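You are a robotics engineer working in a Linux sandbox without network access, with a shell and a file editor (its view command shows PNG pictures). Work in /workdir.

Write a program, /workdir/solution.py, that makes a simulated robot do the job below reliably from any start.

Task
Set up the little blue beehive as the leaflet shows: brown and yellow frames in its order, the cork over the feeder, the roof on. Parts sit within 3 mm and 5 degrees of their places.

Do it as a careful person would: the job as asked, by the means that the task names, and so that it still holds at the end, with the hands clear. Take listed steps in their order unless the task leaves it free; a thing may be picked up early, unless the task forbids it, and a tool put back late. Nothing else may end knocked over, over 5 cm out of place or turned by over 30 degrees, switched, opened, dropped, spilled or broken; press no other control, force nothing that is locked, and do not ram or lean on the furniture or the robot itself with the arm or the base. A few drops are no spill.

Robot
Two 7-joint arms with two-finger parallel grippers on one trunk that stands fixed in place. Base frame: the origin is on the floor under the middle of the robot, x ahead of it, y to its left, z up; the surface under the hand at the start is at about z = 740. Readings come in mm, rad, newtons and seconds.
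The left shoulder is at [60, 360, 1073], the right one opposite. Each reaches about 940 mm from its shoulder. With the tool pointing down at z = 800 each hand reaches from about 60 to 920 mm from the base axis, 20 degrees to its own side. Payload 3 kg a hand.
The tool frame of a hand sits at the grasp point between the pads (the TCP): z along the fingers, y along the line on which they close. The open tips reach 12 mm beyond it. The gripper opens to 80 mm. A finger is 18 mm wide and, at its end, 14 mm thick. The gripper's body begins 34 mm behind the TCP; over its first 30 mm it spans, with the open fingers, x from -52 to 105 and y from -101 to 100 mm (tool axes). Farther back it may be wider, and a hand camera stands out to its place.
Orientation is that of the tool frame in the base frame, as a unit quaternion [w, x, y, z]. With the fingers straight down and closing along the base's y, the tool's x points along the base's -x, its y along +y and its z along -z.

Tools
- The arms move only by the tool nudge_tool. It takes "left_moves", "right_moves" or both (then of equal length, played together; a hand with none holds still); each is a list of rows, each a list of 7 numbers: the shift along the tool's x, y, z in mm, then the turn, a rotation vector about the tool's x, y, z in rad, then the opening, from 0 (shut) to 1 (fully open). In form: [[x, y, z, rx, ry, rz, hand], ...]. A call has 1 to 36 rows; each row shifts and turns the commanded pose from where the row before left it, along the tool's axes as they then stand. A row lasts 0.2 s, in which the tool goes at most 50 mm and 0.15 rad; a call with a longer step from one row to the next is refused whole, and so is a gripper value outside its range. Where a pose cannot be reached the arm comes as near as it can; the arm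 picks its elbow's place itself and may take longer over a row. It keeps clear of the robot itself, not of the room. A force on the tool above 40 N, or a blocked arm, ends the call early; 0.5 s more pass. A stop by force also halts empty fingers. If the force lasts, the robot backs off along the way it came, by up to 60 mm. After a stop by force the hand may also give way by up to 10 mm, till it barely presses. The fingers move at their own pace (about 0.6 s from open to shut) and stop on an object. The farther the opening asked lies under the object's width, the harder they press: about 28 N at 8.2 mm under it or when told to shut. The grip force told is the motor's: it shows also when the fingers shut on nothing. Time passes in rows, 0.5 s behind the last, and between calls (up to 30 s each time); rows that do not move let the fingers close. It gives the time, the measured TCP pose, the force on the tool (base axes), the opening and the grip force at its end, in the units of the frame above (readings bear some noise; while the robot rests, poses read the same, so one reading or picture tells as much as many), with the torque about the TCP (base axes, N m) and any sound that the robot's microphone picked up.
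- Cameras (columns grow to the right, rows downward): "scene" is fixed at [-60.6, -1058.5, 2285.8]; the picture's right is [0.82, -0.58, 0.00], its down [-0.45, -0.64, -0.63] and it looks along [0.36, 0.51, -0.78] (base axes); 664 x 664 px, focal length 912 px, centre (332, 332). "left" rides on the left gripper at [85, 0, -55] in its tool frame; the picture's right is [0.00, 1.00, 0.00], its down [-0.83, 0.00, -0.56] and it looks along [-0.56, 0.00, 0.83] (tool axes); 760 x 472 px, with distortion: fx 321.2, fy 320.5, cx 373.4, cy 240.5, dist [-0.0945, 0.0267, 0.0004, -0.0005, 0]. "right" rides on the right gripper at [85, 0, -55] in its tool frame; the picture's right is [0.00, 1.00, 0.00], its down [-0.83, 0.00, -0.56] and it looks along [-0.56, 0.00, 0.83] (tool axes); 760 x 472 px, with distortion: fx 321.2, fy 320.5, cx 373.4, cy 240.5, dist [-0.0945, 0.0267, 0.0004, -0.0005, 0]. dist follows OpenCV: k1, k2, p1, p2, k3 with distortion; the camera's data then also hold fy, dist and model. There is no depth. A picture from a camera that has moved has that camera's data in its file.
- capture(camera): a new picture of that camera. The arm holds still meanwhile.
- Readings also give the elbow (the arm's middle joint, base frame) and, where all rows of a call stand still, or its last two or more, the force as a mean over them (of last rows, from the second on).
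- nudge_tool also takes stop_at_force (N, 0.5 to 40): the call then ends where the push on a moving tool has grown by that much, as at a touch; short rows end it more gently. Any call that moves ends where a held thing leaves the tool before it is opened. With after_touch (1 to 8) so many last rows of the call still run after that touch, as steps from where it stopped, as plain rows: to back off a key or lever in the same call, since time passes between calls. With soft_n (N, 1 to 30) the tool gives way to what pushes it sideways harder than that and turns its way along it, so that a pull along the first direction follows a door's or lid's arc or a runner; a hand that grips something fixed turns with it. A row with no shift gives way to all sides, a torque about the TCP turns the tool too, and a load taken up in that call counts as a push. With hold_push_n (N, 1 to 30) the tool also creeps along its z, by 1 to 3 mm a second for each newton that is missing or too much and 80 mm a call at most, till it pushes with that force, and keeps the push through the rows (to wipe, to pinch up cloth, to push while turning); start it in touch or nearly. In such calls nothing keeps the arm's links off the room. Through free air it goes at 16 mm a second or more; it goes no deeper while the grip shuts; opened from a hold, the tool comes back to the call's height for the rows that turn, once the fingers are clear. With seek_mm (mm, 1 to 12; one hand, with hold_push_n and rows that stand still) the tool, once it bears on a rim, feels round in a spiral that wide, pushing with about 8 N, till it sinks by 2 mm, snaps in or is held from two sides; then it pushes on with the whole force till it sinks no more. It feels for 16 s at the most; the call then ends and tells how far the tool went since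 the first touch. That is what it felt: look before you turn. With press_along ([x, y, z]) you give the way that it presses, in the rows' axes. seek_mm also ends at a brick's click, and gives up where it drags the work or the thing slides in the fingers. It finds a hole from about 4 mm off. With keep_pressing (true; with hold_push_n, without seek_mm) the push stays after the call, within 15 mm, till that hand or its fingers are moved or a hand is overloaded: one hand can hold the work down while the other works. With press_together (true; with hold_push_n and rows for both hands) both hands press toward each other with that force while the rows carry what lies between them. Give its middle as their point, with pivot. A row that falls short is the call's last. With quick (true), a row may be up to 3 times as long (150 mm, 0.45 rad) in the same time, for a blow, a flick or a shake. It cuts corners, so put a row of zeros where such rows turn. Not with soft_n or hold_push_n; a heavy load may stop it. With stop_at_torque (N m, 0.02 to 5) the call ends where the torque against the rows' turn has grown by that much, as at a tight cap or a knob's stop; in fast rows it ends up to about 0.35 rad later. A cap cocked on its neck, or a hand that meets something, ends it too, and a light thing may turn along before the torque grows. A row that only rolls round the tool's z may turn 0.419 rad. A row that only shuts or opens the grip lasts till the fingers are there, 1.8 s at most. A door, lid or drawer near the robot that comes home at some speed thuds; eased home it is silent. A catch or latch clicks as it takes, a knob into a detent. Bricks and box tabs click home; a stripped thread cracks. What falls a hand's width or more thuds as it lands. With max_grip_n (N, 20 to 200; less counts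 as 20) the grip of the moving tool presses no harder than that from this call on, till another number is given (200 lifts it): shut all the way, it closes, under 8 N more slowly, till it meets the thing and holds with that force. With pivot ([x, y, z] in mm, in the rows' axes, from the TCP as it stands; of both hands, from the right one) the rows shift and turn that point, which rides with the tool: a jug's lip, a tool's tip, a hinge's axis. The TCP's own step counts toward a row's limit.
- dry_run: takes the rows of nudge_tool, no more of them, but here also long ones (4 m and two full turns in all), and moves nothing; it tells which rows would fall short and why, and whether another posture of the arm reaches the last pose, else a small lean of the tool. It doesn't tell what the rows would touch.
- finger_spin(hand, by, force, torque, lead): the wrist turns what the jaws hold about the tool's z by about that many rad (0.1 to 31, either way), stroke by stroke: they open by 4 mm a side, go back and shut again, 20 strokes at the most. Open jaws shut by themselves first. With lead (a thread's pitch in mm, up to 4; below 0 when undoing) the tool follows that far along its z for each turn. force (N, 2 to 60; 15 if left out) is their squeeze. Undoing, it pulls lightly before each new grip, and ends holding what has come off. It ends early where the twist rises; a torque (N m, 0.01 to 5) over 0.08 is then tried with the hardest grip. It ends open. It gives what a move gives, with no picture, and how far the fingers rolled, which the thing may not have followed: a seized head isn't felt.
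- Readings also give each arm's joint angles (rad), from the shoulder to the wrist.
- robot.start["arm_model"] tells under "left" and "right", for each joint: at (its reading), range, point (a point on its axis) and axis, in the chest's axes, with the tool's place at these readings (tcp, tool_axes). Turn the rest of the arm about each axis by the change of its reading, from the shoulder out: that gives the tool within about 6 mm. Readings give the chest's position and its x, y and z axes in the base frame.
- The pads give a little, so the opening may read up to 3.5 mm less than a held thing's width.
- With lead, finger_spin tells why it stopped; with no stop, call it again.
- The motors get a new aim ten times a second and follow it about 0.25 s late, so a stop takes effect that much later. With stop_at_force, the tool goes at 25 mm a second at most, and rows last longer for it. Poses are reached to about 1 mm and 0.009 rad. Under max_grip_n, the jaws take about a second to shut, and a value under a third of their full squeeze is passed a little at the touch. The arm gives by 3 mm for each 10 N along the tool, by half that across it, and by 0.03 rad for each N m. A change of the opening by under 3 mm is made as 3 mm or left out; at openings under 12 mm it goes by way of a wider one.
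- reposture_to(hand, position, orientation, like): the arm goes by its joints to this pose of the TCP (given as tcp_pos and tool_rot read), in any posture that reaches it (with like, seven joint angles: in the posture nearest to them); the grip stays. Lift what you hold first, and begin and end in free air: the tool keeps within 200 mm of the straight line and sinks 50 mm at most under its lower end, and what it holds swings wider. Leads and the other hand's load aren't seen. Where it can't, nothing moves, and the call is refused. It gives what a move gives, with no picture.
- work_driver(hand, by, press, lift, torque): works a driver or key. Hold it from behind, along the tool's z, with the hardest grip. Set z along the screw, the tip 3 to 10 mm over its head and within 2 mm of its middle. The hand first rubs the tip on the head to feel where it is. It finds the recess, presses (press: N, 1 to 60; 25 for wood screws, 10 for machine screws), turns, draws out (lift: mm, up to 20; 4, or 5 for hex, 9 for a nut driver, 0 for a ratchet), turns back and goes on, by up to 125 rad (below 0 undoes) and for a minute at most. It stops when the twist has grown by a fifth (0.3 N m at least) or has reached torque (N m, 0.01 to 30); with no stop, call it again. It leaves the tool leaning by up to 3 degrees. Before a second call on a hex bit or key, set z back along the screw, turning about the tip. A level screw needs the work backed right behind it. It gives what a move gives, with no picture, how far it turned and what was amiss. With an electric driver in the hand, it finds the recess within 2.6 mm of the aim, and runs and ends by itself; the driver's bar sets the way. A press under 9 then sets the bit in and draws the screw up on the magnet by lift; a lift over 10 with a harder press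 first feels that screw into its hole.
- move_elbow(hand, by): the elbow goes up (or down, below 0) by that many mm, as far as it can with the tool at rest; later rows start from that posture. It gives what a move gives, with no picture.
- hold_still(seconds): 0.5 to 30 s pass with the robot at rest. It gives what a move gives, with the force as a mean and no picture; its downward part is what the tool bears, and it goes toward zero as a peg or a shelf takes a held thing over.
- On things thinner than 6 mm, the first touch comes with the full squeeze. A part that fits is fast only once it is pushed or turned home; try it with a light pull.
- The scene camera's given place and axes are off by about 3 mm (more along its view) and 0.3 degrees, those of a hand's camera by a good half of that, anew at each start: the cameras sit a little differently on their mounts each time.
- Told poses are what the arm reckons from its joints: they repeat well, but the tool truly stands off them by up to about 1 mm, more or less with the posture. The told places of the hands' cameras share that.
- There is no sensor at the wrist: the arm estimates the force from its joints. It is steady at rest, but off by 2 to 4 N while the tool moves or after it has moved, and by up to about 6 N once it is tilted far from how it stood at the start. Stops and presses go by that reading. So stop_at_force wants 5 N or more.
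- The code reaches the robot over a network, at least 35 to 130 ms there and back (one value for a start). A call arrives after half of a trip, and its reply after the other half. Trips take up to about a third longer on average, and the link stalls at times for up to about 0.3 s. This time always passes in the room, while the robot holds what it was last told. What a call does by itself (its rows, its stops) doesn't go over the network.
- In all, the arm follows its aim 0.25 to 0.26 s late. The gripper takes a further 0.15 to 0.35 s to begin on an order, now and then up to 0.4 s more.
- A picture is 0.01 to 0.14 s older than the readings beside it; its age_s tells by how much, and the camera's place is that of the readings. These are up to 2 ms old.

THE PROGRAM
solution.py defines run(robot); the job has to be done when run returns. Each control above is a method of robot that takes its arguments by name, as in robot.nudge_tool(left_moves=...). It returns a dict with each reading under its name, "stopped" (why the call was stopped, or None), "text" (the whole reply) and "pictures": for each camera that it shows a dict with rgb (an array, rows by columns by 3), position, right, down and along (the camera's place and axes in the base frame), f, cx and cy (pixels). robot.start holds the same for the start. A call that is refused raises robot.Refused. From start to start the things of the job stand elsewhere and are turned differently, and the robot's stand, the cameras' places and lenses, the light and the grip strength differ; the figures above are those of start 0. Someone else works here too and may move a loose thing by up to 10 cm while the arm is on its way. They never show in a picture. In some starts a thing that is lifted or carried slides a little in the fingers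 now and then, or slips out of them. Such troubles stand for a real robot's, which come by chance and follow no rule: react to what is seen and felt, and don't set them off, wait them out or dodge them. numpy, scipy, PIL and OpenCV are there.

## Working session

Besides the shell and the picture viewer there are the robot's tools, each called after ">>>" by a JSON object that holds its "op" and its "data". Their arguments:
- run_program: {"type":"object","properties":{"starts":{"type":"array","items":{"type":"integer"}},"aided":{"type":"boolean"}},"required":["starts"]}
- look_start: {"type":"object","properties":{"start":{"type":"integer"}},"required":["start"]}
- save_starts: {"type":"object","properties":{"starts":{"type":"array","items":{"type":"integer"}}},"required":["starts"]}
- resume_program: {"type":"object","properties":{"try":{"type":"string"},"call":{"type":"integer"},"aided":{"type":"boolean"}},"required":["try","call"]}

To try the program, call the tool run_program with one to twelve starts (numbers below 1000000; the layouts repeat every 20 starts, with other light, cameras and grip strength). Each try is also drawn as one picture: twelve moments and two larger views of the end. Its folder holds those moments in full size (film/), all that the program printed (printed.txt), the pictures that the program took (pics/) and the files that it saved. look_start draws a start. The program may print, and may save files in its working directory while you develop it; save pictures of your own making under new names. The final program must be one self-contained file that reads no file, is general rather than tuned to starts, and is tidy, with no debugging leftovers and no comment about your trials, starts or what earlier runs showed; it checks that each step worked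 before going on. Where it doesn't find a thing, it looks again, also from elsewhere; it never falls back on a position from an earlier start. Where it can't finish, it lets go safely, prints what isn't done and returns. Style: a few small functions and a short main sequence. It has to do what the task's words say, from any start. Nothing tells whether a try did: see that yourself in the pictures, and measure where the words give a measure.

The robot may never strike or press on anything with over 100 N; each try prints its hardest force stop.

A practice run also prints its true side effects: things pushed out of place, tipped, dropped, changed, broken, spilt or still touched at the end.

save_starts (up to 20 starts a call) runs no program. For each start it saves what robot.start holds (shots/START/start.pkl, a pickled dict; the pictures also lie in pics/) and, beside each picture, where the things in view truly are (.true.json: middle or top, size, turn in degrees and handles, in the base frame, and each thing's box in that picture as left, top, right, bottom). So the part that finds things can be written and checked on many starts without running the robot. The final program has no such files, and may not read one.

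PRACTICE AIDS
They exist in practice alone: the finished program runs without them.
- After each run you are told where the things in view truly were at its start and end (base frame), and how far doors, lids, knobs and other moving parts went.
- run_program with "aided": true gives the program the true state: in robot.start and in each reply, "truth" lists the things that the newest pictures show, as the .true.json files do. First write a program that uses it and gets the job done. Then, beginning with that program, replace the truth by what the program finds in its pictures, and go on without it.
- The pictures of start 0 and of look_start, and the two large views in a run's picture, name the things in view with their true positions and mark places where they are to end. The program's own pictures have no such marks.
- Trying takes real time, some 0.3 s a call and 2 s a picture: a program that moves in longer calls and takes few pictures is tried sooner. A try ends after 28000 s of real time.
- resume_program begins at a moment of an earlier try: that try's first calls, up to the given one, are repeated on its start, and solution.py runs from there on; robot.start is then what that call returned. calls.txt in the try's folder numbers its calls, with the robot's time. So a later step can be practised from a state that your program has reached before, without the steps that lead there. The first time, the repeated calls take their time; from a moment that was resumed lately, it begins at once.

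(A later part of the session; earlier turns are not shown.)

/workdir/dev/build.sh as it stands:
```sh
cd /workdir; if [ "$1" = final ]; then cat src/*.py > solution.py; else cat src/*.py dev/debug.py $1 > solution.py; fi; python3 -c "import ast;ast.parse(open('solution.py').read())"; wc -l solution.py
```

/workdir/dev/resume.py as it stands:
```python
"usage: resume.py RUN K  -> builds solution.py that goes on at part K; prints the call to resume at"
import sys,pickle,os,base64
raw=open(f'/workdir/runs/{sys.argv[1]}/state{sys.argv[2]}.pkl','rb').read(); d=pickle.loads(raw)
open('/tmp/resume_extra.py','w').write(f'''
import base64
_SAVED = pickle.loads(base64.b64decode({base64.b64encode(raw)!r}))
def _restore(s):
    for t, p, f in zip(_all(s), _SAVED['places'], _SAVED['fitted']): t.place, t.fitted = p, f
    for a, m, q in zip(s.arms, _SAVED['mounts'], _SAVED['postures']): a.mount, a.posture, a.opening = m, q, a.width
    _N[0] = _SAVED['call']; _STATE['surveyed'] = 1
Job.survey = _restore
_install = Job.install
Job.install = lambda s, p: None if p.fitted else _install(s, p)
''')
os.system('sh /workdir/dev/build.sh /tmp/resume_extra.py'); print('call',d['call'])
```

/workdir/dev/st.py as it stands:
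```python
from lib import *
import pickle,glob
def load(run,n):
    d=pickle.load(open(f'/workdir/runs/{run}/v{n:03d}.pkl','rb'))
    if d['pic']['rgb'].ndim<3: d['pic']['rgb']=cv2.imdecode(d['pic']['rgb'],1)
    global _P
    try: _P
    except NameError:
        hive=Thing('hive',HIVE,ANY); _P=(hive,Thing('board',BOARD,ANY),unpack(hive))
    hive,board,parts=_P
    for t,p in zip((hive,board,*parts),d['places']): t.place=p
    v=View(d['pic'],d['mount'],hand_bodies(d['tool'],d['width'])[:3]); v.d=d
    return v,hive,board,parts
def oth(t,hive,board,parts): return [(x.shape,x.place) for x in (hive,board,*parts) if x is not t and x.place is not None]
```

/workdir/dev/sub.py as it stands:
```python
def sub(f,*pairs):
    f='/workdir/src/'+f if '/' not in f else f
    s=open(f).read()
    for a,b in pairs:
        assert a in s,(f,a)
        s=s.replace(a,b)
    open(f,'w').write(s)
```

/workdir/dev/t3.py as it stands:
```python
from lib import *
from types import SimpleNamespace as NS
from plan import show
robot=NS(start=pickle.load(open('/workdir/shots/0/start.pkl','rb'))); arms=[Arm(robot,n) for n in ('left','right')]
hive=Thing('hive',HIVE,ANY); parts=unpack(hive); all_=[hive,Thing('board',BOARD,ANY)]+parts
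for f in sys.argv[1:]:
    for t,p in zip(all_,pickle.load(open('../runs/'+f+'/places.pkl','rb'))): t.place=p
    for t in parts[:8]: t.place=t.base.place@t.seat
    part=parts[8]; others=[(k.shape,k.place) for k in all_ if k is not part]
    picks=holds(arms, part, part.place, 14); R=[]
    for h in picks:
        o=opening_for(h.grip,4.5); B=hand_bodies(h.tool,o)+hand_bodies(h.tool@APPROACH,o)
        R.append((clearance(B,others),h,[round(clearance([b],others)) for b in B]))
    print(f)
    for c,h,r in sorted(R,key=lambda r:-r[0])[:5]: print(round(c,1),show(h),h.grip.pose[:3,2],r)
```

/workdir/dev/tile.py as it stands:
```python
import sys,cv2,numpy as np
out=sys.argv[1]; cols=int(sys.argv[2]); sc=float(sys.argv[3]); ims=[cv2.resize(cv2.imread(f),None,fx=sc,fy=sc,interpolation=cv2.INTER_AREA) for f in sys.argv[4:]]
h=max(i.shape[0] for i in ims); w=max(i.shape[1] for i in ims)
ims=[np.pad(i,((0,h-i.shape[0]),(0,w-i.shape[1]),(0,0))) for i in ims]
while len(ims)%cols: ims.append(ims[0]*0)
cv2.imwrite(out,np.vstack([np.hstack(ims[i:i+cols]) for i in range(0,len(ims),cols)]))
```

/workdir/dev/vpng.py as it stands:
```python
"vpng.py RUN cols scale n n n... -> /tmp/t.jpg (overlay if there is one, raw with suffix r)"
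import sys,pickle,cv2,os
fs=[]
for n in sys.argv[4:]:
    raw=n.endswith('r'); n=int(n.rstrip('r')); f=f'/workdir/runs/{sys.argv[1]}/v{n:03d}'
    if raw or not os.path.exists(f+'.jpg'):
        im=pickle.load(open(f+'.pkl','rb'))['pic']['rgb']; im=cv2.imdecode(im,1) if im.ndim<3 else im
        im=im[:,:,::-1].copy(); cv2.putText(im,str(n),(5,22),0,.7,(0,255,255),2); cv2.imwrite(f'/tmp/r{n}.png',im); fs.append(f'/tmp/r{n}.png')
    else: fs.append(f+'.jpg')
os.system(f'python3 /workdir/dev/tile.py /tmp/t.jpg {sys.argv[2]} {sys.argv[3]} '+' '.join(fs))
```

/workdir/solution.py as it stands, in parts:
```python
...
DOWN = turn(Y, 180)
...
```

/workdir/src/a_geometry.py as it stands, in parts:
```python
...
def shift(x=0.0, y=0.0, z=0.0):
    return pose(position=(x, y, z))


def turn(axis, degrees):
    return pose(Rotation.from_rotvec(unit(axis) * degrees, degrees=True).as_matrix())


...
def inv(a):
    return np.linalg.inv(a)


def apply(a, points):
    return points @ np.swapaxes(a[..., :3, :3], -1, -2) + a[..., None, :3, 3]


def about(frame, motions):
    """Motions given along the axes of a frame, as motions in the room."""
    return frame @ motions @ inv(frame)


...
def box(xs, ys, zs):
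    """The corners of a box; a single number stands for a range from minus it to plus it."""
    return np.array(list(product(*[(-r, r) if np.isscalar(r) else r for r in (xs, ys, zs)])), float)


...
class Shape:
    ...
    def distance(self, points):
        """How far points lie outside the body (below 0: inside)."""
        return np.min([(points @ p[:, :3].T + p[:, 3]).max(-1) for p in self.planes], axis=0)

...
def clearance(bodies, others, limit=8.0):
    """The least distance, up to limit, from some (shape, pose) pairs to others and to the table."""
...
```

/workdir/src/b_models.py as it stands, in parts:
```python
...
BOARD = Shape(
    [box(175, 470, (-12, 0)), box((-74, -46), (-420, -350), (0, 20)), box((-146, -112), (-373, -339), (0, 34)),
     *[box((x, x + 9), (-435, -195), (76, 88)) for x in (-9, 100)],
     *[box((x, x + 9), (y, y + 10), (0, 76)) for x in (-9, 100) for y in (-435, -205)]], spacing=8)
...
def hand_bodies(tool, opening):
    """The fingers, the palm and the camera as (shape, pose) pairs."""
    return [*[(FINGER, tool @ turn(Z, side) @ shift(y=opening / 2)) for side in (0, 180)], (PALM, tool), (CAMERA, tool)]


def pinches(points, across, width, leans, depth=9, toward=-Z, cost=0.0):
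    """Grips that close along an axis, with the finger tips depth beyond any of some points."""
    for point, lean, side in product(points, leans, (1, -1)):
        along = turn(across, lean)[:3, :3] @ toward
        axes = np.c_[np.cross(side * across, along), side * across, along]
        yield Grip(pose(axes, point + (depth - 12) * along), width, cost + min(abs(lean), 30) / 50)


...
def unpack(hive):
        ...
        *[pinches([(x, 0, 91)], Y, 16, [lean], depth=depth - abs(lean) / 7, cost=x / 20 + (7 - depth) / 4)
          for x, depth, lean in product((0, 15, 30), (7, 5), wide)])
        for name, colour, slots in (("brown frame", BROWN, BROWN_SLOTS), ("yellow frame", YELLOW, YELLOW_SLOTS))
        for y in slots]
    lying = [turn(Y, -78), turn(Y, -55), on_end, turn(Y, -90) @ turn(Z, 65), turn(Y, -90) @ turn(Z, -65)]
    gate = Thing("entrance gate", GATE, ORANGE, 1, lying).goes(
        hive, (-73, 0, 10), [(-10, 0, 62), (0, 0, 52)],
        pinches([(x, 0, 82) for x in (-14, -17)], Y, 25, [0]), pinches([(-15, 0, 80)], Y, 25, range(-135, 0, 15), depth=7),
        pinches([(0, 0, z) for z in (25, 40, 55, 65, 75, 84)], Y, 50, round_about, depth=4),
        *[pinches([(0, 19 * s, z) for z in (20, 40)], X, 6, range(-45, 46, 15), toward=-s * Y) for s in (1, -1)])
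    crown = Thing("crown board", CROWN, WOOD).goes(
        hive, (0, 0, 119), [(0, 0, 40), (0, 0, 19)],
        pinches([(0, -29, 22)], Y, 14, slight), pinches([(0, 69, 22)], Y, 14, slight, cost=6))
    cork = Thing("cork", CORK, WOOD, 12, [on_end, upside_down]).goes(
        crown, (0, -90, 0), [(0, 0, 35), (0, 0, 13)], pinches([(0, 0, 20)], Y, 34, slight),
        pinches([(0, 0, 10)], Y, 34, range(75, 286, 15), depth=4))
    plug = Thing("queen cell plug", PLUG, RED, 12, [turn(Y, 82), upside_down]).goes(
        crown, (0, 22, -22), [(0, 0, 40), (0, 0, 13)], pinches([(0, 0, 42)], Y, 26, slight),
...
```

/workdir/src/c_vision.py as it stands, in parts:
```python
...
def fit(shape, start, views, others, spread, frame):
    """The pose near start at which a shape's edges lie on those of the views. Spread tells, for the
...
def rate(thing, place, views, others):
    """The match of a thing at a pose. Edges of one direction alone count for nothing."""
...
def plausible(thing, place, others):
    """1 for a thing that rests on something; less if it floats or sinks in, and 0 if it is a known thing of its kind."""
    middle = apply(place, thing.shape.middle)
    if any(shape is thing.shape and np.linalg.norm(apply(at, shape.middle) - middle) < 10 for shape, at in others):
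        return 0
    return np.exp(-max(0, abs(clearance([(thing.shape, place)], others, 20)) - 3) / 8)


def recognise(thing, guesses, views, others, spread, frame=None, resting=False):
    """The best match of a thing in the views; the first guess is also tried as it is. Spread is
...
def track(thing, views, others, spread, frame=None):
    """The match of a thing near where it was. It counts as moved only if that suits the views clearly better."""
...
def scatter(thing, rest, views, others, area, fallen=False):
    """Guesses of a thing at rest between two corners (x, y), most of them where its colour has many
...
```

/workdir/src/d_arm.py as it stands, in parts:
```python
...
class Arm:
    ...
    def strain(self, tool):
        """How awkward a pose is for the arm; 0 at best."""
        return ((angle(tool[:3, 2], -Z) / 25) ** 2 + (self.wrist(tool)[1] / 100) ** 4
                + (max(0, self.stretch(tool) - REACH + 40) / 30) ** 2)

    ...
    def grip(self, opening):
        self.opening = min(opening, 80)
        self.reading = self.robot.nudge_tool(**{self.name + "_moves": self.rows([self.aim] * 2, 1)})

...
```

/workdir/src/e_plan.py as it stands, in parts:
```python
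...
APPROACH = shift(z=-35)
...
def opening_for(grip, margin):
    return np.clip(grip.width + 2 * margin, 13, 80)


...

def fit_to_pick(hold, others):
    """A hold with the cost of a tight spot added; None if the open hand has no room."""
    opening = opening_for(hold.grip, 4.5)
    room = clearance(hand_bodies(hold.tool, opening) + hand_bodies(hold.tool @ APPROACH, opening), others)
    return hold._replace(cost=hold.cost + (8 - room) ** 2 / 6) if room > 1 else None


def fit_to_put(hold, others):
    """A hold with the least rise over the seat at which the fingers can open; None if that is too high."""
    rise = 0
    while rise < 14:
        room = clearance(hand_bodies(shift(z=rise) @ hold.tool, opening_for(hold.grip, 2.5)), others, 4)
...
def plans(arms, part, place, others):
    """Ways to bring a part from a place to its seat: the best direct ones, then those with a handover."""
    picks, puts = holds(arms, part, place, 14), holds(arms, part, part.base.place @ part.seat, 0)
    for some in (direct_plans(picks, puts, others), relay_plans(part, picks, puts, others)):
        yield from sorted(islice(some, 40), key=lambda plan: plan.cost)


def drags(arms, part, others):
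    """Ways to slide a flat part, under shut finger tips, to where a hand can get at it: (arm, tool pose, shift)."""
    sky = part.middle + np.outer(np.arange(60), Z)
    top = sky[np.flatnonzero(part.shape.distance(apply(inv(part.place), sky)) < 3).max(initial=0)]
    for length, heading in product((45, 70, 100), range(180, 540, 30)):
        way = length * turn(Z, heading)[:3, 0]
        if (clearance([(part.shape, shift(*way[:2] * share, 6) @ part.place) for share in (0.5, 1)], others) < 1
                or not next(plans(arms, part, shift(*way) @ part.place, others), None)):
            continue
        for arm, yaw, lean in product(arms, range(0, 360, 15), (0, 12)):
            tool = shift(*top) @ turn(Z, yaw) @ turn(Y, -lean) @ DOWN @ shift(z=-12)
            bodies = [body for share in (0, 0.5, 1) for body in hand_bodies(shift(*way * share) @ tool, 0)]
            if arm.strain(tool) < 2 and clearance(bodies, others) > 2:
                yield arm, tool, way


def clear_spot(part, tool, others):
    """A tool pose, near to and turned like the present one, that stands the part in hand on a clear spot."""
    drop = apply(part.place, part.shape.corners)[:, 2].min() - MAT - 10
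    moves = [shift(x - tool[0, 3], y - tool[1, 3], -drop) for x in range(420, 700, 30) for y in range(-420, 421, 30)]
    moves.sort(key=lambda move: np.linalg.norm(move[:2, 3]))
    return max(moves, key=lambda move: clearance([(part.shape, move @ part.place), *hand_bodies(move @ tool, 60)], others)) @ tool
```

View /tmp/t.jpg

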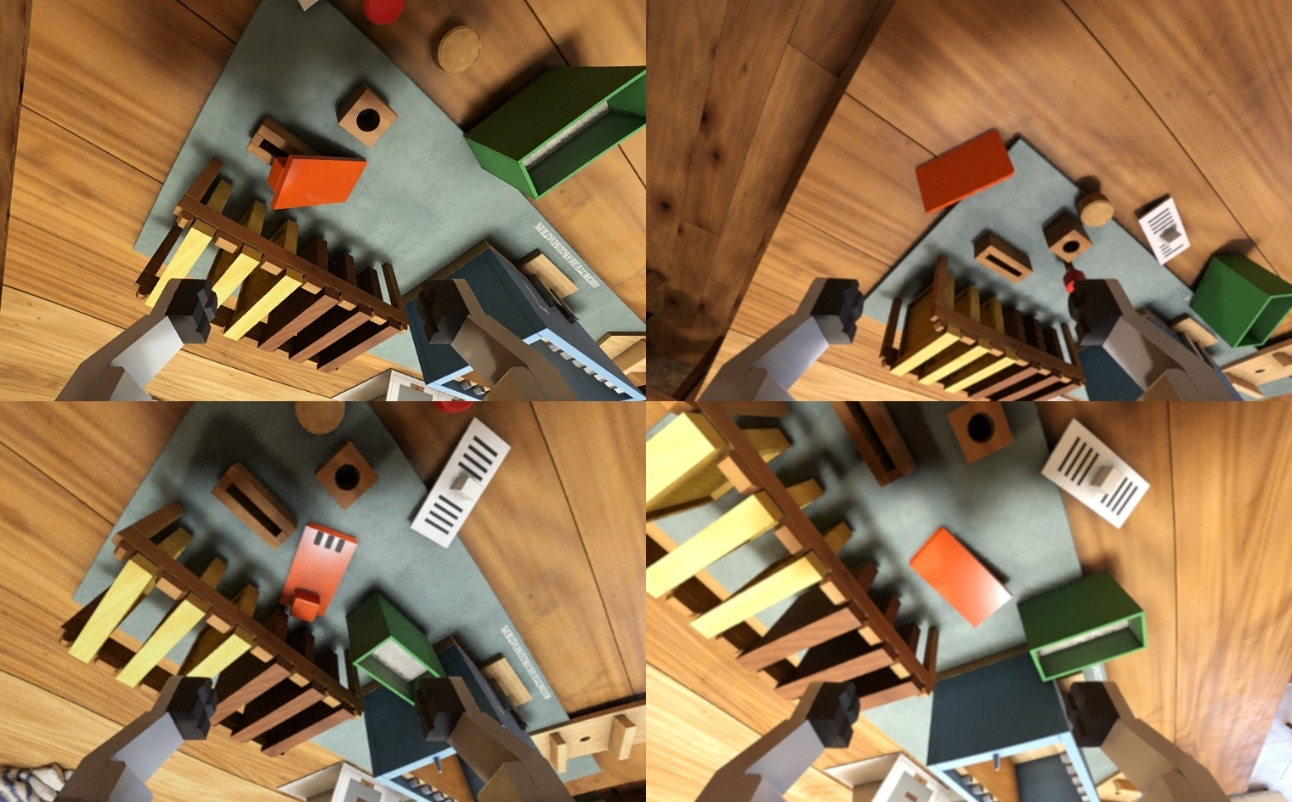

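```bash
cd /workdir/dev; python3 - <<'E'
from sub import sub
sub('b_models.py',
("""        pinches([(0, 0, z) for z in (25, 40, 55, 65, 75, 84)], Y, 50, round_about, depth=4),
""","""        pinches([(0, 0, z) for z in (25, 40, 55, 70)], Y, 50, round_about, depth=4),
        pinches([(0, 0, z) for z in (12, 35)], Y, 50, [-90], depth=1.2, cost=3),
        *[pinches([(0, 0, z) for z in (55, 70, 84)], turn(Z, roll)[:3, 1], 50, range(60, 136, 15), depth=6, cost=5)
          for roll in (-12, 12)],
"""),
("""        *[pinches([(0, 19 * s, z) for z in (20, 40)], X, 6, range(-45, 46, 15), toward=-s * Y) for s in (1, -1)])""",
"""        *[pinches([(0, 22 * s, z) for z in (20, 40)], X, 6, range(-45, 46, 15), toward=-s * Y) for s in (1, -1)])"""))
sub('e_plan.py',
('''def fit_to_pick(hold, others):
    """A hold with the cost of a tight spot added; None if the open hand has no room."""
    opening = opening_for(hold.grip, 4.5)
    room = clearance(hand_bodies(hold.tool, opening) + hand_bodies(hold.tool @ APPROACH, opening), others)
    return hold._replace(cost=hold.cost + (8 - room) ** 2 / 6) if room > 1 else None
''','''def fit_to_pick(hold, others):
    """A hold with the cost of a tight spot added; None if the open hand has no room. The fingers
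    may come at a thin plate a little askew, since it lines up between them."""
    opening = opening_for(hold.grip, 4.5)
    for roll in (0, 14, -14) if hold.grip.width < 7 else (0,):
        tool = hold.tool @ about(shift(z=8), turn(X, roll))
        room = clearance(hand_bodies(tool, opening) + hand_bodies(tool @ APPROACH, opening), others)
        if room > 1:
            return hold._replace(cost=hold.cost + (8 - room) ** 2 / 6 + abs(roll), tool=tool)
    return None
'''))
s=open('/workdir/src/e_plan.py').read()
a=s.index('def drags'); b=s.index('def clear_spot')
s=s[:a]+'''def drags(arms, part, others):
    """Ways to slide a flat part, under shut finger tips, to where a hand can get at it: (arm, tool pose, shift)."""
    columns = np.vstack([part.middle, (part.middle + apply(part.place, part.shape.bounds)) / 2])[:, None] + np.outer(range(60, -30, -1), Z)
    spots = [column[inside.argmax()] for column, inside in zip(columns, part.shape.distance(apply(inv(part.place), columns)) < 0)
             if inside.any()]
    for length, heading in product((50, 90), (180, 150, 210, 120, 240, 90, 270, 0)):
        way = length * turn(Z, heading)[:3, 0]
        if (clearance([(part.shape, shift(*way[:2] * share, 6) @ part.place) for share in (0.5, 1)], others) > 1
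                and next(plans(arms, part, shift(*way) @ part.place, others), None)):
            for spot, arm, yaw in product(spots, arms, range(0, 360, 15)):
                tool = shift(*spot + 15 * Z) @ turn(Z, yaw) @ DOWN
                if arm.strain(tool) < 2 and clearance(hand_bodies(tool, 0) + hand_bodies(shift(*way) @ tool, 0), others) > 2:
                    yield arm, tool, way


'''+s[b:]
open('/workdir/src/e_plan.py','w').write(s)
E
export OMP_NUM_THREADS=1 ONLY=8; (python3 plan.py ../runs/006* ../runs/007_start1[06] > /tmp/p0.txt &  python3 plan.py ../runs/007_start{15,3,6,9} > /tmp/p1.txt; wait); cat /tmp/p0.txt /tmp/p1.txt | grep -v '^\.\.'; python3 vpng.py 009_start7 2 1 3r 4r
```

```text
  entrance 3s NONE
   shove [ 683.88 -442.78  773.09] ('right', array([ 683.88, -442.78,  801.09]), array([-43.3,  25. ,   0. ])) 3
  entrance 2s r c16.2 at[  0. -25.  40.] w6 tilt22 wr-62 st529 rise0 > l c0.3 at[-14.   0.  85.] w25 tilt0 wr73 st562 rise0 RELAY
  entrance 3s l c2.5 at[ 8.  0. 57.] w50 tilt11 wr65 st664 rise0 > r c0.3 at[-14.   0.  85.] w25 tilt0 wr-73 st614 rise0 RELAY
  entrance 4s r c5.7 at[ 8.  0. 57.] w50 tilt10 wr12 st370 rise0 > l c1.1 at[-16.   0.  85.] w25 tilt15 wr80 st499 rise0 RELAY
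  entrance 4s NONE
   shove [ 680.42 -136.03  756.13] ('right', array([ 680.42, -136.03,  782.13]), array([-50.,   0.,   0.])) 4
  entrance 3s l c1.3 at[ 8.  0. 55.] w50 tilt16 wr-20 st681 rise0 > r c0.4 at[-14.   0.  85.] w25 tilt0 wr-81 st558 rise0 RELAY
  entrance 2s NONE
   shove [ 696.38 -343.22  762.93] ('right', array([ 681.42, -364.63,  771.72]), array([-43.3,  25. ,   0. ])) 3
  entrance 3s r c1.9 at[ 8.  0. 57.] w50 tilt11 wr-63 st380 rise0 > l c0.3 at[-14.   0.  85.] w25 tilt0 wr75 st521 rise0 RELAY
```

View /tmp/t.jpg

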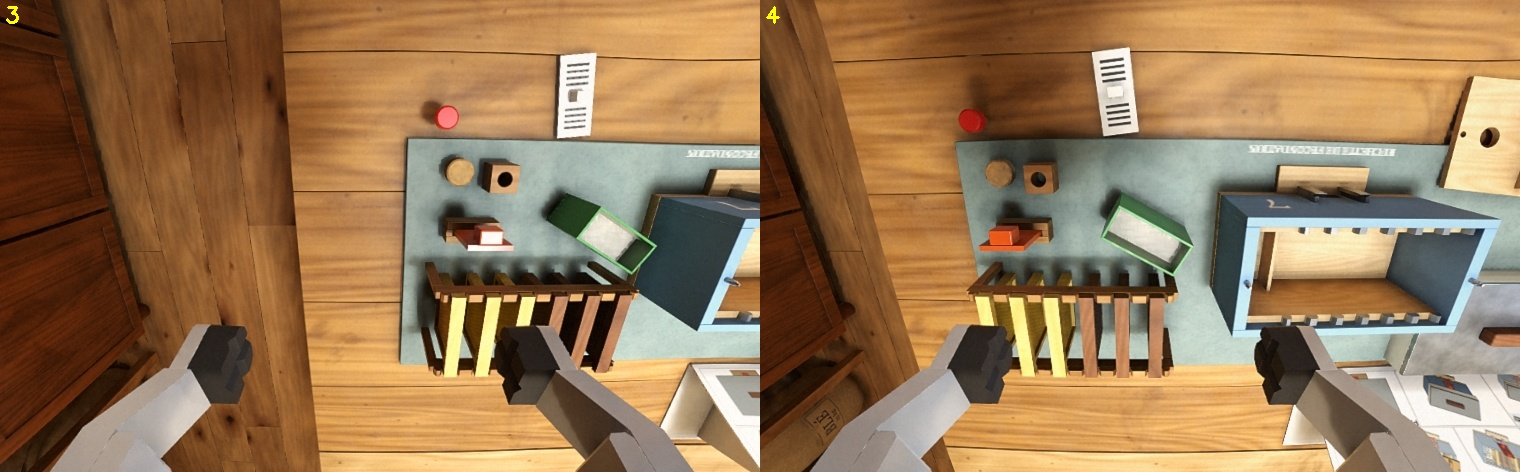

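```bash
cd /workdir/dev; python3 - <<'E'
import json,glob
for s in range(20):
    T={t['name']:t for f in glob.glob(f'/workdir/shots/{s}/pics/*.true.json') for t in (lambda j: j if isinstance(j,list) else j['things'])(json.load(open(f))) if 'centre' in t}
    h=T['hive body']['centre']
    print(s,*[(lambda g: g and f"{n[-4:]}({round(g['centre'][0]-h[0]-58)},{round(g['centre'][1]-h[1])},{g['centre'][2]:.0f})t{g.get('tilt')}")(T.get(n)) for n in ('queen cell plug','cork bung','feeder lid','hive feeder','crown board','hive roof')])
E
OMP_NUM_THREADS=1 python3 t3.py 006_start0 007_start6 007_start15 | cut -c1-130
```

```text
0 plug(-195,-400,763)t0 bung(-213,-330,752)t0  lid(-194,-478,760)t16 eder(-219,-234,783)t8 oard(-151,403,767)t0 roof(87,320,784)t0
1 plug(-182,-365,763)t0 bung(-130,-425,764)t0  lid(-204,-16,753)t0 eder(-154,-244,789)t0 oard(-178,342,767)t5 roof(69,380,784)t0
2 plug(-212,-438,763)t0 bung(-115,-433,764)t0  lid(-228,-132,753)t0 eder(-156,-230,789)t0 oard(-162,306,767)t0 roof(87,320,784)t0
3 plug(-168,-397,765)t90 bung(-125,-427,764)t0  lid(-216,-175,756)t10 eder(-100,-200,789)t0 oard(-144,321,767)t0 roof(87,320,784)t0
4 plug(-159,-388,775)t0 bung(-222,-401,752)t0  lid(-167,-260,765)t0 eder(-103,-174,789)t0 oard(-189,317,765)t7 roof(87,320,784)t0
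5 plug(-164,-398,775)t0 bung(-221,-448,752)t0  lid(-115,-185,765)t0 eder(-215,-58,784)t8 oard(-183,320,766)t4 roof(87,320,784)t0
6 plug(-219,-348,763)t0 bung(-146,-401,764)t0  lid(-196,-280,761)t11 eder(-62,-196,789)t0 oard(-156,259,767)t0 roof(87,320,784)t0
7 plug(-199,-429,763)t0 bung(-136,-407,764)t0  lid(-228,-263,753)t0 eder(-66,-226,789)t0 oard(-178,305,767)t8 roof(87,320,784)t0
8 plug(-104,-386,775)t0 bung(-219,-361,752)t0  lid(-96,-291,765)t0 eder(-216,-209,777)t0 oard(-152,299,767)t0 roof(87,320,784)t0
9 plug(-203,-422,763)t0 bung(-216,-363,752)t0  lid(-70,-480,762)t20 eder(-216,-185,784)t8 oard(-174,372,767)t5 roof(87,320,784)t0
10 plug(-200,-378,763)t0 bung(-163,-447,764)t0  lid(-172,-279,765)t0 eder(-99,-200,789)t0 oard(-203,275,765)t4 roof(73,373,784)t0
11 plug(-119,-314,775)t0 bung(-193,-372,752)t0  lid(-204,-282,760)t10 eder(-60,-213,789)t0 oard(-104,355,767)t0 roof(87,320,784)t0
12 plug(-203,-403,763)t0 bung(-149,-415,764)t0  lid(-172,-299,765)t0 eder(-218,-164,783)t8 oard(-120,375,767)t0 roof(87,320,784)t0
13 plug(-191,-432,763)t0 bung(-205,-359,752)t0  lid(-100,-280,765)t0 eder(-220,-160,783)t8 oard(-167,316,767)t0 roof(87,320,784)t0
14 plug(-100,-311,775)t0 bung(-172,-360,764)t0  lid(-206,-244,755)t10 eder(-211,-94,784)t9 oard(-170,262,767)t0 roof(87,320,784)t0
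15 plug(-124,-423,775)t0 bung(-208,-390,752)t0  lid(-208,-280,759)t10 eder(-149,-169,789)t0 oard(-164,373,767)t0 roof(87,320,784)t0
16 plug(-196,-383,763)t0 bung(-120,-447,764)t0  lid(-86,-239,765)t0 eder(-216,-234,782)t22 oard(-166,381,767)t0 roof(87,320,784)t0
17 plug(-195,-309,763)t0 bung(-226,-367,752)t0  lid(-75,-249,765)t0 eder(-211,-176,777)t0 oard(-192,301,766)t5 roof(80,363,784)t0
18 plug(-225,-325,763)t0 bung(-188,-426,754)t11  lid(-100,-280,765)t0 eder(-121,-196,789)t0 oard(-189,305,766)t5 roof(87,320,784)t0
19 plug(-172,-367,775)t0 bung(-100,-448,764)t0  lid(-100,-280,765)t0 eder(-136,-196,789)t0 oard(-168,368,767)t0 roof(87,320,784)t0
006_start0
3.0 r c6.9 at[ 6.  1. 86.] w50 tilt25 wr75 st496 rise0 [-0.94 -0.2  -0.26] [8, 3, 5, 8, 8, 8, 8, 8]
3.0 r c7.8 at[ 6.  1. 86.] w50 tilt25 wr-105 st496 rise0 [-0.94 -0.2  -0.26] [3, 8, 4, 8, 8, 8, 8, 8]
1.8 r c6.2 at[ 5.  1. 73.] w50 tilt13 wr76 st514 rise0 [-0.85 -0.18 -0.5 ] [8, 2, 4, 8, 8, 8, 8, 8]
1.8 r c7.1 at[ 5.  1. 73.] w50 tilt13 wr-104 st514 rise0 [-0.85 -0.18 -0.5 ] [2, 8, 4, 8, 8, 8, 8, 8]
0.4 r c6.2 at[ 5.  1. 87.] w50 tilt13 wr77 st519 rise0 [-0.85 -0.18 -0.5 ] [8, 0, 8, 8, 8, 7, 8, 8]
007_start6
-5.4 r c8.6 at[-7.  0. 36.] w50 tilt29 wr160 st488 rise0 [0.87 0.   0.5 ] [-5, -5, -4, -2, 4, 8, 8, 8]
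-5.5 r c3.6 at[-11.   0.  12.] w50 tilt1 wr-19 st539 rise0 [ 1.  0. -0.] [2, -5, 0, 8, 8, 8, 6, 8]
-6.2 r c8.5 at[-7.  0. 51.] w50 tilt29 wr160 st500 rise0 [0.87 0.   0.5 ] [-6, -5, 0, -6, 5, 8, 8, 8]
-6.3 r c10.1 at[-6.  0. 64.] w50 tilt44 wr159 st501 rise0 [0.71 0.   0.71] [-6, -6, -6, -1, 6, 8, 0, 8]
-6.5 r c0.9 at[-8.  0. 38.] w50 tilt14 wr-20 st514 rise0 [0.97 0.   0.26] [-3, -4, -4, -6, 8, 8, 3, 8]
007_start15
-4.7 r c6.1 at[ 5. -1. 87.] w50 tilt18 wr39 st546 rise0 [-0.85  0.18 -0.5 ] [6, 8, -5, 8, 8, 8, 8, 8]
-4.7 l c14.6 at[ 5. -1. 87.] w50 tilt18 wr-170 st628 rise0 [-0.85  0.18 -0.5 ] [6, 8, -5, 8, 8, 8, 8, 8]
-6.3 l c13.4 at[ 6. -1. 84.] w50 tilt19 wr14 st698 rise0 [-0.98  0.21  0.  ] [8, 4, -6, 1, 8, 8, 8, 8]
-6.3 l c21.0 at[ 6. -1. 84.] w50 tilt19 wr-166 st698 rise0 [-0.98  0.21  0.  ] [4, 8, -6, 8, 8, 8, 8, 8]
-8.1 l c5.9 at[ 6. -1. 86.] w50 tilt12 wr11 st670 rise0 [-0.94  0.2  -0.26] [8, 7, -8, -7, 8, 8, 8, 0]
```

```bash
cd /workdir/dev; python3 - <<'E'
from sub import sub
sub('b_models.py',
("""    [box(175, 470, (-12, 0)), box((-74, -46), (-420, -350), (0, 20)), box((-146, -112), (-373, -339), (0, 34)),
""","""    [box(175, 470, (-12, 0)), box((-146, -112), (-373, -339), (0, 34)),
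     *[box((x, x + 10), (-420, -350), (0, 20)) for x in (-74, -56)], *[box((-64, -56), (y, y + 8), (0, 20)) for y in (-420, -358)],
"""))
E
cat > t4.py <<'E'
from st import *
import time
v,hive,board,parts=load('009_start7',11); m=v.d['mount']; vs=[]
for n in (3,4):
    w=load('009_start7',n)[0]; w.camera=w.told@m; vs.append(w)
v,hive,board,parts=load('009_start7',11); g=parts[8]; o=oth(g,hive,board,parts)
p=board.place@shift(-60,-385)@turn(Y,-4); p=fit(g.shape,p,vs,o,g.play,p); r=rate(g,p,vs,o); print('true',r.quality,r.evidence,r.shown,plausible(g,p,o),apply(p,g.shape.middle))
for k in range(2):
  for rest in g.rests:
    t0=time.time(); r=recognise(g,scatter(g,rest,vs,o,np.c_[(330,950),(-700,100)]),vs,o,g.play,resting=True); print(apply(r.place,g.shape.middle),round(r.quality,2),round(r.evidence),round(r.shown),round(time.time()-t0,1))
E
OMP_NUM_THREADS=1 python3 t4.py
```

```text
true 0.5045010331184067 156.41907017184144 584.8760331193316 1.0 [[ 623.64 -275.15  798.11]]
[[ 623.38 -274.99  797.17]] 0.51 159 589 4.6
[[ 786.89 -117.3   761.41]] 0.17 -1 42 3.9
[[ 646.87 -276.61  757.15]] 0.11 -75 543 4.0
[[ 792.35 -101.45  753.24]] 0.01 -6 26 4.1
[[789.56 -86.19 751.42]] 0.0 0 0 4.0
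[[ 643.68 -264.85  785.94]] 0.26 11 526 4.2
[[ 623.33 -275.5   797.72]] 0.51 161 588 4.3
[[ 764.04 -131.96  747.21]] 0.0 0 0 4.0
[[ 776.71 -115.7   774.05]] 0.0 0 0 4.1
[[792.57 -99.   751.92]] 0.09 -5 37 4.0
[[769.29 -92.95 769.64]] 0.05 -8 43 4.0
[[ 642.71 -264.26  788.63]] 0.26 10 551 3.9
```

```bash
cd /workdir; sh dev/build.sh
```

```text
1221 solution.py
```

>>> {"op": "run_program", "data": {"starts": [0,3,6,7,14,15], "aided": true}}

```text
start 0: the program ran to its end; ended at 887 s after 316 calls; force stops 0; side effects: none; picture: runs/011_start0/film.png
truly, at the start (base frame, mm): yellow foundation frame middle [795.0, -425.0, 803.0], turned -90.0 degrees; brown comb frame middle [795.0, -305.0, 803.0], turned -90.0 degrees; yellow foundation frame middle [795.0, -465.0, 803.0], turned -90.0 degrees; brown comb frame middle [795.0, -345.0, 803.0], turned -90.0 degrees; brown comb frame middle [795.0, -385.0, 803.0], turned -90.0 degrees; yellow foundation frame middle [795.0, -505.0, 803.0], turned -90.0 degrees; hive feeder middle [526.0, -324.0, 783.0], turned -101.0 degrees; feeder lid middle [551.0, -568.0, 760.0], turned 162.0 degrees; entrance gate middle [683.0, -442.0, 773.0], turned 15.0 degrees; crown board middle [594.0, 313.0, 767.0], turned 127.0 degrees; queen cell plug middle [550.0, -490.0, 763.0], turned 83.0 degrees; cork bung middle [532.0, -420.0, 752.0], turned 65.0 degrees; hive roof middle [832.0, 230.0, 784.0], turned -90.0 degrees; hive body middle [687.0, -90.0, 818.0], turned -90.0 degrees
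truly, at the end (base frame, mm): yellow foundation frame middle [706.0, 10.0, 823.0], turned -89.0 degrees; brown comb frame middle [705.0, -21.0, 823.0], turned -90.0 degrees; yellow foundation frame middle [706.0, -52.0, 823.0], turned -90.0 degrees; brown comb frame middle [705.0, -83.0, 823.0], turned -90.0 degrees; brown comb frame middle [706.0, -114.0, 823.0], turned -90.0 degrees; yellow foundation frame middle [706.0, -145.0, 823.0], turned -90.0 degrees; hive feeder middle [706.0, -183.0, 805.0], turned -90.0 degrees; feeder lid middle [706.0, -184.0, 849.0], turned -90.0 degrees; entrance gate middle [688.0, -441.0, 773.0], turned 10.0 degrees; crown board middle [594.0, 313.0, 767.0], turned 127.0 degrees; queen cell plug middle [550.0, -490.0, 763.0], turned 83.0 degrees; cork bung middle [532.0, -420.0, 752.0], turned 65.0 degrees; hive roof middle [832.0, 230.0, 784.0], turned -90.0 degrees
Stopped: the entrance gate could not be seated. Not done: entrance gate, crown board, cork, queen cell plug, roof.

start 3: the program ran to its end; ended at 1204 s after 675 calls; force stops 0; side effects: none; picture: runs/011_start3/film.png
truly, at the start (base frame, mm): yellow foundation frame middle [745.0, -325.0, 803.0], turned -90.0 degrees; brown comb frame middle [745.0, -205.0, 803.0], turned -90.0 degrees; yellow foundation frame middle [745.0, -365.0, 803.0], turned -90.0 degrees; brown comb frame middle [745.0, -245.0, 803.0], turned -90.0 degrees; brown comb frame middle [745.0, -285.0, 803.0], turned -90.0 degrees; yellow foundation frame middle [745.0, -405.0, 803.0], turned -90.0 degrees; hive feeder middle [595.0, -190.0, 789.0], turned -90.0 degrees; feeder lid middle [479.0, -165.0, 756.0], turned 145.0 degrees; entrance gate middle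 [470.0, -306.0, 745.0], turned -34.0 degrees; crown board middle [551.0, 331.0, 767.0], turned -61.0 degrees; queen cell plug middle [527.0, -387.0, 765.0], turned -89.0 degrees; cork bung middle [570.0, -417.0, 764.0], turned -84.0 degrees; hive roof middle [782.0, 330.0, 784.0], turned -90.0 degrees; hive body middle [637.0, 10.0, 818.0], turned -90.0 degrees; hive leaflet middle [990.0, 245.0, 873.0], turned -92.0 degrees
truly, at the end (base frame, mm): yellow foundation frame middle [660.0, -42.0, 823.0], turned -90.0 degrees; feeder lid middle [658.0, -80.0, 849.0], turned 90.0 degrees; entrance gate middle [425.0, -33.0, 751.0], turned 88.0 degrees; crown board middle [551.0, 331.0, 767.0], turned -61.0 degrees; queen cell plug middle [527.0, -387.0, 765.0], turned -89.0 degrees; cork bung middle [570.0, -417.0, 764.0], turned -84.0 degrees; hive roof middle [782.0, 330.0, 784.0], turned -90.0 degrees
truly, parts that move: yellow gift box front wall turns from 90 (shut) to 0 (open) degrees: -0 at the start, -0 to -0 on the way, -0 at the end; yellow gift box left front ear turns from 90 (shut) to 0 (open) degrees: -0 at the start, -0 to -0 on the way, -0 at the end
Setback: the entrance gate does not go in.
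Setback: the entrance gate does not go in.
Setback: the entrance gate did not come up with the fingers.
Setback: the entrance gate does not go in.
Stopped: the entrance gate could not be seated. Not done: entrance gate, crown board, cork, queen cell plug, roof.

start 6: the program ran to its end; ended at 1250 s after 539 calls; force stops 0; side effects: none; picture: runs/011_start6/film.png
truly, at the start (base frame, mm): yellow foundation frame middle [795.0, -375.0, 803.0], turned -90.0 degrees; brown comb frame middle [795.0, -255.0, 803.0], turned -90.0 degrees; yellow foundation frame middle [795.0, -415.0, 803.0], turned -90.0 degrees; brown comb frame middle [795.0, -295.0, 803.0], turned -90.0 degrees; brown comb frame middle [795.0, -335.0, 803.0], turned -90.0 degrees; yellow foundation frame middle [795.0, -455.0, 803.0], turned -90.0 degrees; hive feeder middle [683.0, -236.0, 789.0], turned 4.0 degrees; feeder lid middle [549.0, -320.0, 761.0], turned 110.0 degrees; entrance gate middle [695.0, -343.0, 763.0], turned -63.0 degrees; crown board middle [589.0, 219.0, 767.0], turned -14.0 degrees; queen cell plug middle [526.0, -388.0, 763.0], turned 138.0 degrees; cork bung middle [599.0, -441.0, 764.0], turned 167.0 degrees; hive roof middle [832.0, 280.0, 784.0], turned -90.0 degrees; hive body middle [687.0, -40.0, 818.0], turned -90.0 degrees
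truly, at the end (base frame, mm): yellow foundation frame middle [705.0, 61.0, 823.0], turned -90.0 degrees; yellow foundation frame middle [706.0, -1.0, 823.0], turned -90.0 degrees; brown comb frame middle [705.0, -32.0, 823.0], turned -90.0 degrees; brown comb frame middle [705.0, -62.0, 823.0], turned -90.0 degrees; yellow foundation frame middle [706.0, -94.0, 823.0], turned -90.0 degrees; feeder lid middle [703.0, -133.0, 849.0], turned 90.0 degrees; entrance gate middle [623.0, -40.0, 810.0], turned -90.0 degrees; crown board middle [642.0, -23.0, 887.0], turned 60.0 degrees; hive roof middle [832.0, 280.0, 784.0], turned -90.0 degrees
truly, parts that move: yellow gift box front wall turns from 90 (shut) to 0 (open) degrees: -0 at the start, -0 to -0 on the way, -0 at the end
Setback: the feeder is not where it was.
Setback: the hive is not where it was.
Setback: the queen cell plug does not go in.
Setback: the hive is not where it was.
Setback: the hive is not where it was.
Setback: the hive is not where it was.
Setback: the hive is not where it was.
Setback: the hive is not where it was.
Setback: the hive is not where it was.
Stopped: the queen cell plug could not be seated. Not done: queen cell plug, roof.

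start 7: the program ran to its end; ended at 1034 s after 481 calls; force stops 0; side effects: none; picture: runs/011_start7/film.png
truly, at the start (base frame, mm): yellow foundation frame middle [745.0, -225.0, 803.0], turned -90.0 degrees; brown comb frame middle [745.0, -105.0, 803.0], turned -90.0 degrees; yellow foundation frame middle [745.0, -265.0, 803.0], turned -90.0 degrees; brown comb frame middle [745.0, -145.0, 803.0], turned -90.0 degrees; brown comb frame middle [745.0, -185.0, 803.0], turned -90.0 degrees; yellow foundation frame middle [745.0, -305.0, 803.0], turned -90.0 degrees; hive feeder middle [629.0, -116.0, 789.0], turned 150.0 degrees; feeder lid middle [467.0, -153.0, 753.0], turned -83.0 degrees; entrance gate middle [624.0, -275.0, 797.0], turned -90.0 degrees; crown board middle [517.0, 415.0, 767.0], turned -95.0 degrees; queen cell plug middle [496.0, -319.0, 763.0], turned -133.0 degrees; cork bung middle [559.0, -297.0, 764.0], turned -25.0 degrees; hive roof middle [782.0, 430.0, 784.0], turned -90.0 degrees; hive body middle [637.0, 110.0, 818.0], turned -90.0 degrees; hive parts board middle [695.0, 110.0, 793.0], turned -90.0 degrees
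truly, at the end (base frame, mm): entrance gate middle [574.0, 110.0, 810.0], turned -90.0 degrees; hive roof middle [654.0, 110.0, 898.0], turned -90.0 degrees
Setback: the feeder lid is not where it was.
Setback: the crown board does not go in.
The hive is set up.

start 14: the program ran to its end; ended at 1125 s after 402 calls; force stops 0; side effects: none; picture: runs/011_start14/film.png
truly, at the start (base frame, mm): yellow foundation frame middle [795.0, -275.0, 803.0], turned -90.0 degrees; brown comb frame middle [795.0, -155.0, 803.0], turned -90.0 degrees; yellow foundation frame middle [795.0, -315.0, 803.0], turned -90.0 degrees; brown comb frame middle [795.0, -195.0, 803.0], turned -90.0 degrees; brown comb frame middle [795.0, -235.0, 803.0], turned -90.0 degrees; yellow foundation frame middle [795.0, -355.0, 803.0], turned -90.0 degrees; hive feeder middle [534.0, -34.0, 784.0], turned -50.0 degrees; feeder lid middle [539.0, -184.0, 755.0], turned -12.0 degrees; entrance gate middle [630.0, -427.0, 757.0], turned 67.0 degrees; crown board middle [575.0, 322.0, 767.0], turned -173.0 degrees; queen cell plug middle [645.0, -251.0, 775.0], turned 44.0 degrees; cork bung middle [573.0, -300.0, 764.0], turned 7.0 degrees; hive roof middle [832.0, 380.0, 784.0], turned -90.0 degrees; hive body middle [687.0, 60.0, 818.0], turned -90.0 degrees; hive parts board middle [745.0, 60.0, 793.0], turned -90.0 degrees
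truly, at the end (base frame, mm): yellow foundation frame middle [706.0, 160.0, 823.0], turned -90.0 degrees; brown comb frame middle [705.0, 130.0, 823.0], turned -90.0 degrees; yellow foundation frame middle [704.0, 98.0, 823.0], turned -89.0 degrees; brown comb frame middle [706.0, 68.0, 823.0], turned -90.0 degrees; brown comb frame middle [705.0, 37.0, 823.0], turned -90.0 degrees; yellow foundation frame middle [705.0, 5.0, 823.0], turned -90.0 degrees; feeder lid middle [703.0, -34.0, 849.0], turned 90.0 degrees; entrance gate middle [635.0, -417.0, 754.0], turned 78.0 degrees; crown board middle [575.0, 322.0, 767.0], turned -173.0 degrees; queen cell plug middle [645.0, -251.0, 775.0], turned 44.0 degrees; cork bung middle [573.0, -300.0, 764.0], turned 7.0 degrees; hive roof middle [832.0, 380.0, 784.0], turned -90.0 degrees
Setback: the brown frame did not come up with the fingers.
Setback: the yellow frame does not go in.
Setback: the fingers met something beside the entrance gate.
Setback: no hand can get at the entrance gate.
Setback: no hand can get at the entrance gate.
Setback: no hand can get at the entrance gate.
Setback: no hand can get at the entrance gate.
Setback: no hand can get at the entrance gate.
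Setback: no hand can get at the entrance gate.
Stopped: the entrance gate could not be seated. Not done: entrance gate, crown board, cork, queen cell plug, roof.

start 15: the program ran to its end; ended at 2124 s after 558 calls; force stops 0; side effects: none; picture: runs/011_start15/film.png
truly, at the start (base frame, mm): yellow foundation frame middle [795.0, -225.0, 803.0], turned -90.0 degrees; brown comb frame middle [795.0, -105.0, 803.0], turned -90.0 degrees; yellow foundation frame middle [795.0, -265.0, 803.0], turned -90.0 degrees; brown comb frame middle [795.0, -145.0, 803.0], turned -90.0 degrees; brown comb frame middle [795.0, -185.0, 803.0], turned -90.0 degrees; yellow foundation frame middle [795.0, -305.0, 803.0], turned -90.0 degrees; hive feeder middle [596.0, -59.0, 789.0], turned -90.0 degrees; feeder lid middle [537.0, -170.0, 759.0], turned -144.0 degrees; entrance gate middle [681.0, -137.0, 757.0], turned -158.0 degrees; crown board middle [581.0, 483.0, 767.0], turned -138.0 degrees; queen cell plug middle [621.0, -313.0, 775.0], turned -148.0 degrees; cork bung middle [537.0, -280.0, 752.0], turned -170.0 degrees; hive roof middle [832.0, 430.0, 784.0], turned -90.0 degrees; hive body middle [687.0, 110.0, 818.0], turned -90.0 degrees; hive parts board middle [745.0, 110.0, 793.0], turned -90.0 degrees
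truly, at the end (base frame, mm): yellow foundation frame middle [795.0, -225.0, 803.0], turned -90.0 degrees; brown comb frame middle [796.0, -104.0, 853.0], turned -90.0 degrees; yellow foundation frame middle [795.0, -265.0, 803.0], turned -90.0 degrees; brown comb frame middle [795.0, -145.0, 803.0], turned -90.0 degrees; brown comb frame middle [795.0, -185.0, 803.0], turned -90.0 degrees; yellow foundation frame middle [795.0, -305.0, 803.0], turned -90.0 degrees; hive feeder middle [704.0, 16.0, 805.0], turned -90.0 degrees; feeder lid middle [704.0, 17.0, 849.0], turned -90.0 degrees; entrance gate middle [681.0, -137.0, 757.0], turned -158.0 degrees; crown board middle [581.0, 483.0, 767.0], turned -138.0 degrees; queen cell plug middle [621.0, -313.0, 775.0], turned -148.0 degrees; cork bung middle [537.0, -280.0, 752.0], turned -170.0 degrees; hive roof middle [832.0, 430.0, 784.0], turned -90.0 degrees
Setback: the brown frame does not go in.
Setback: the brown frame was not found.
Setback: the brown frame was not found.
Setback: the brown frame was not found.
Setback: no hand can get at the brown frame.
Setback: the brown frame was not found.
Setback: the brown frame was not found.
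Stopped: the brown frame could not be seated. Not done: brown frame, brown frame, brown frame, yellow frame, yellow frame, yellow frame, entrance gate, crown board, cork, queen cell plug, roof.
```

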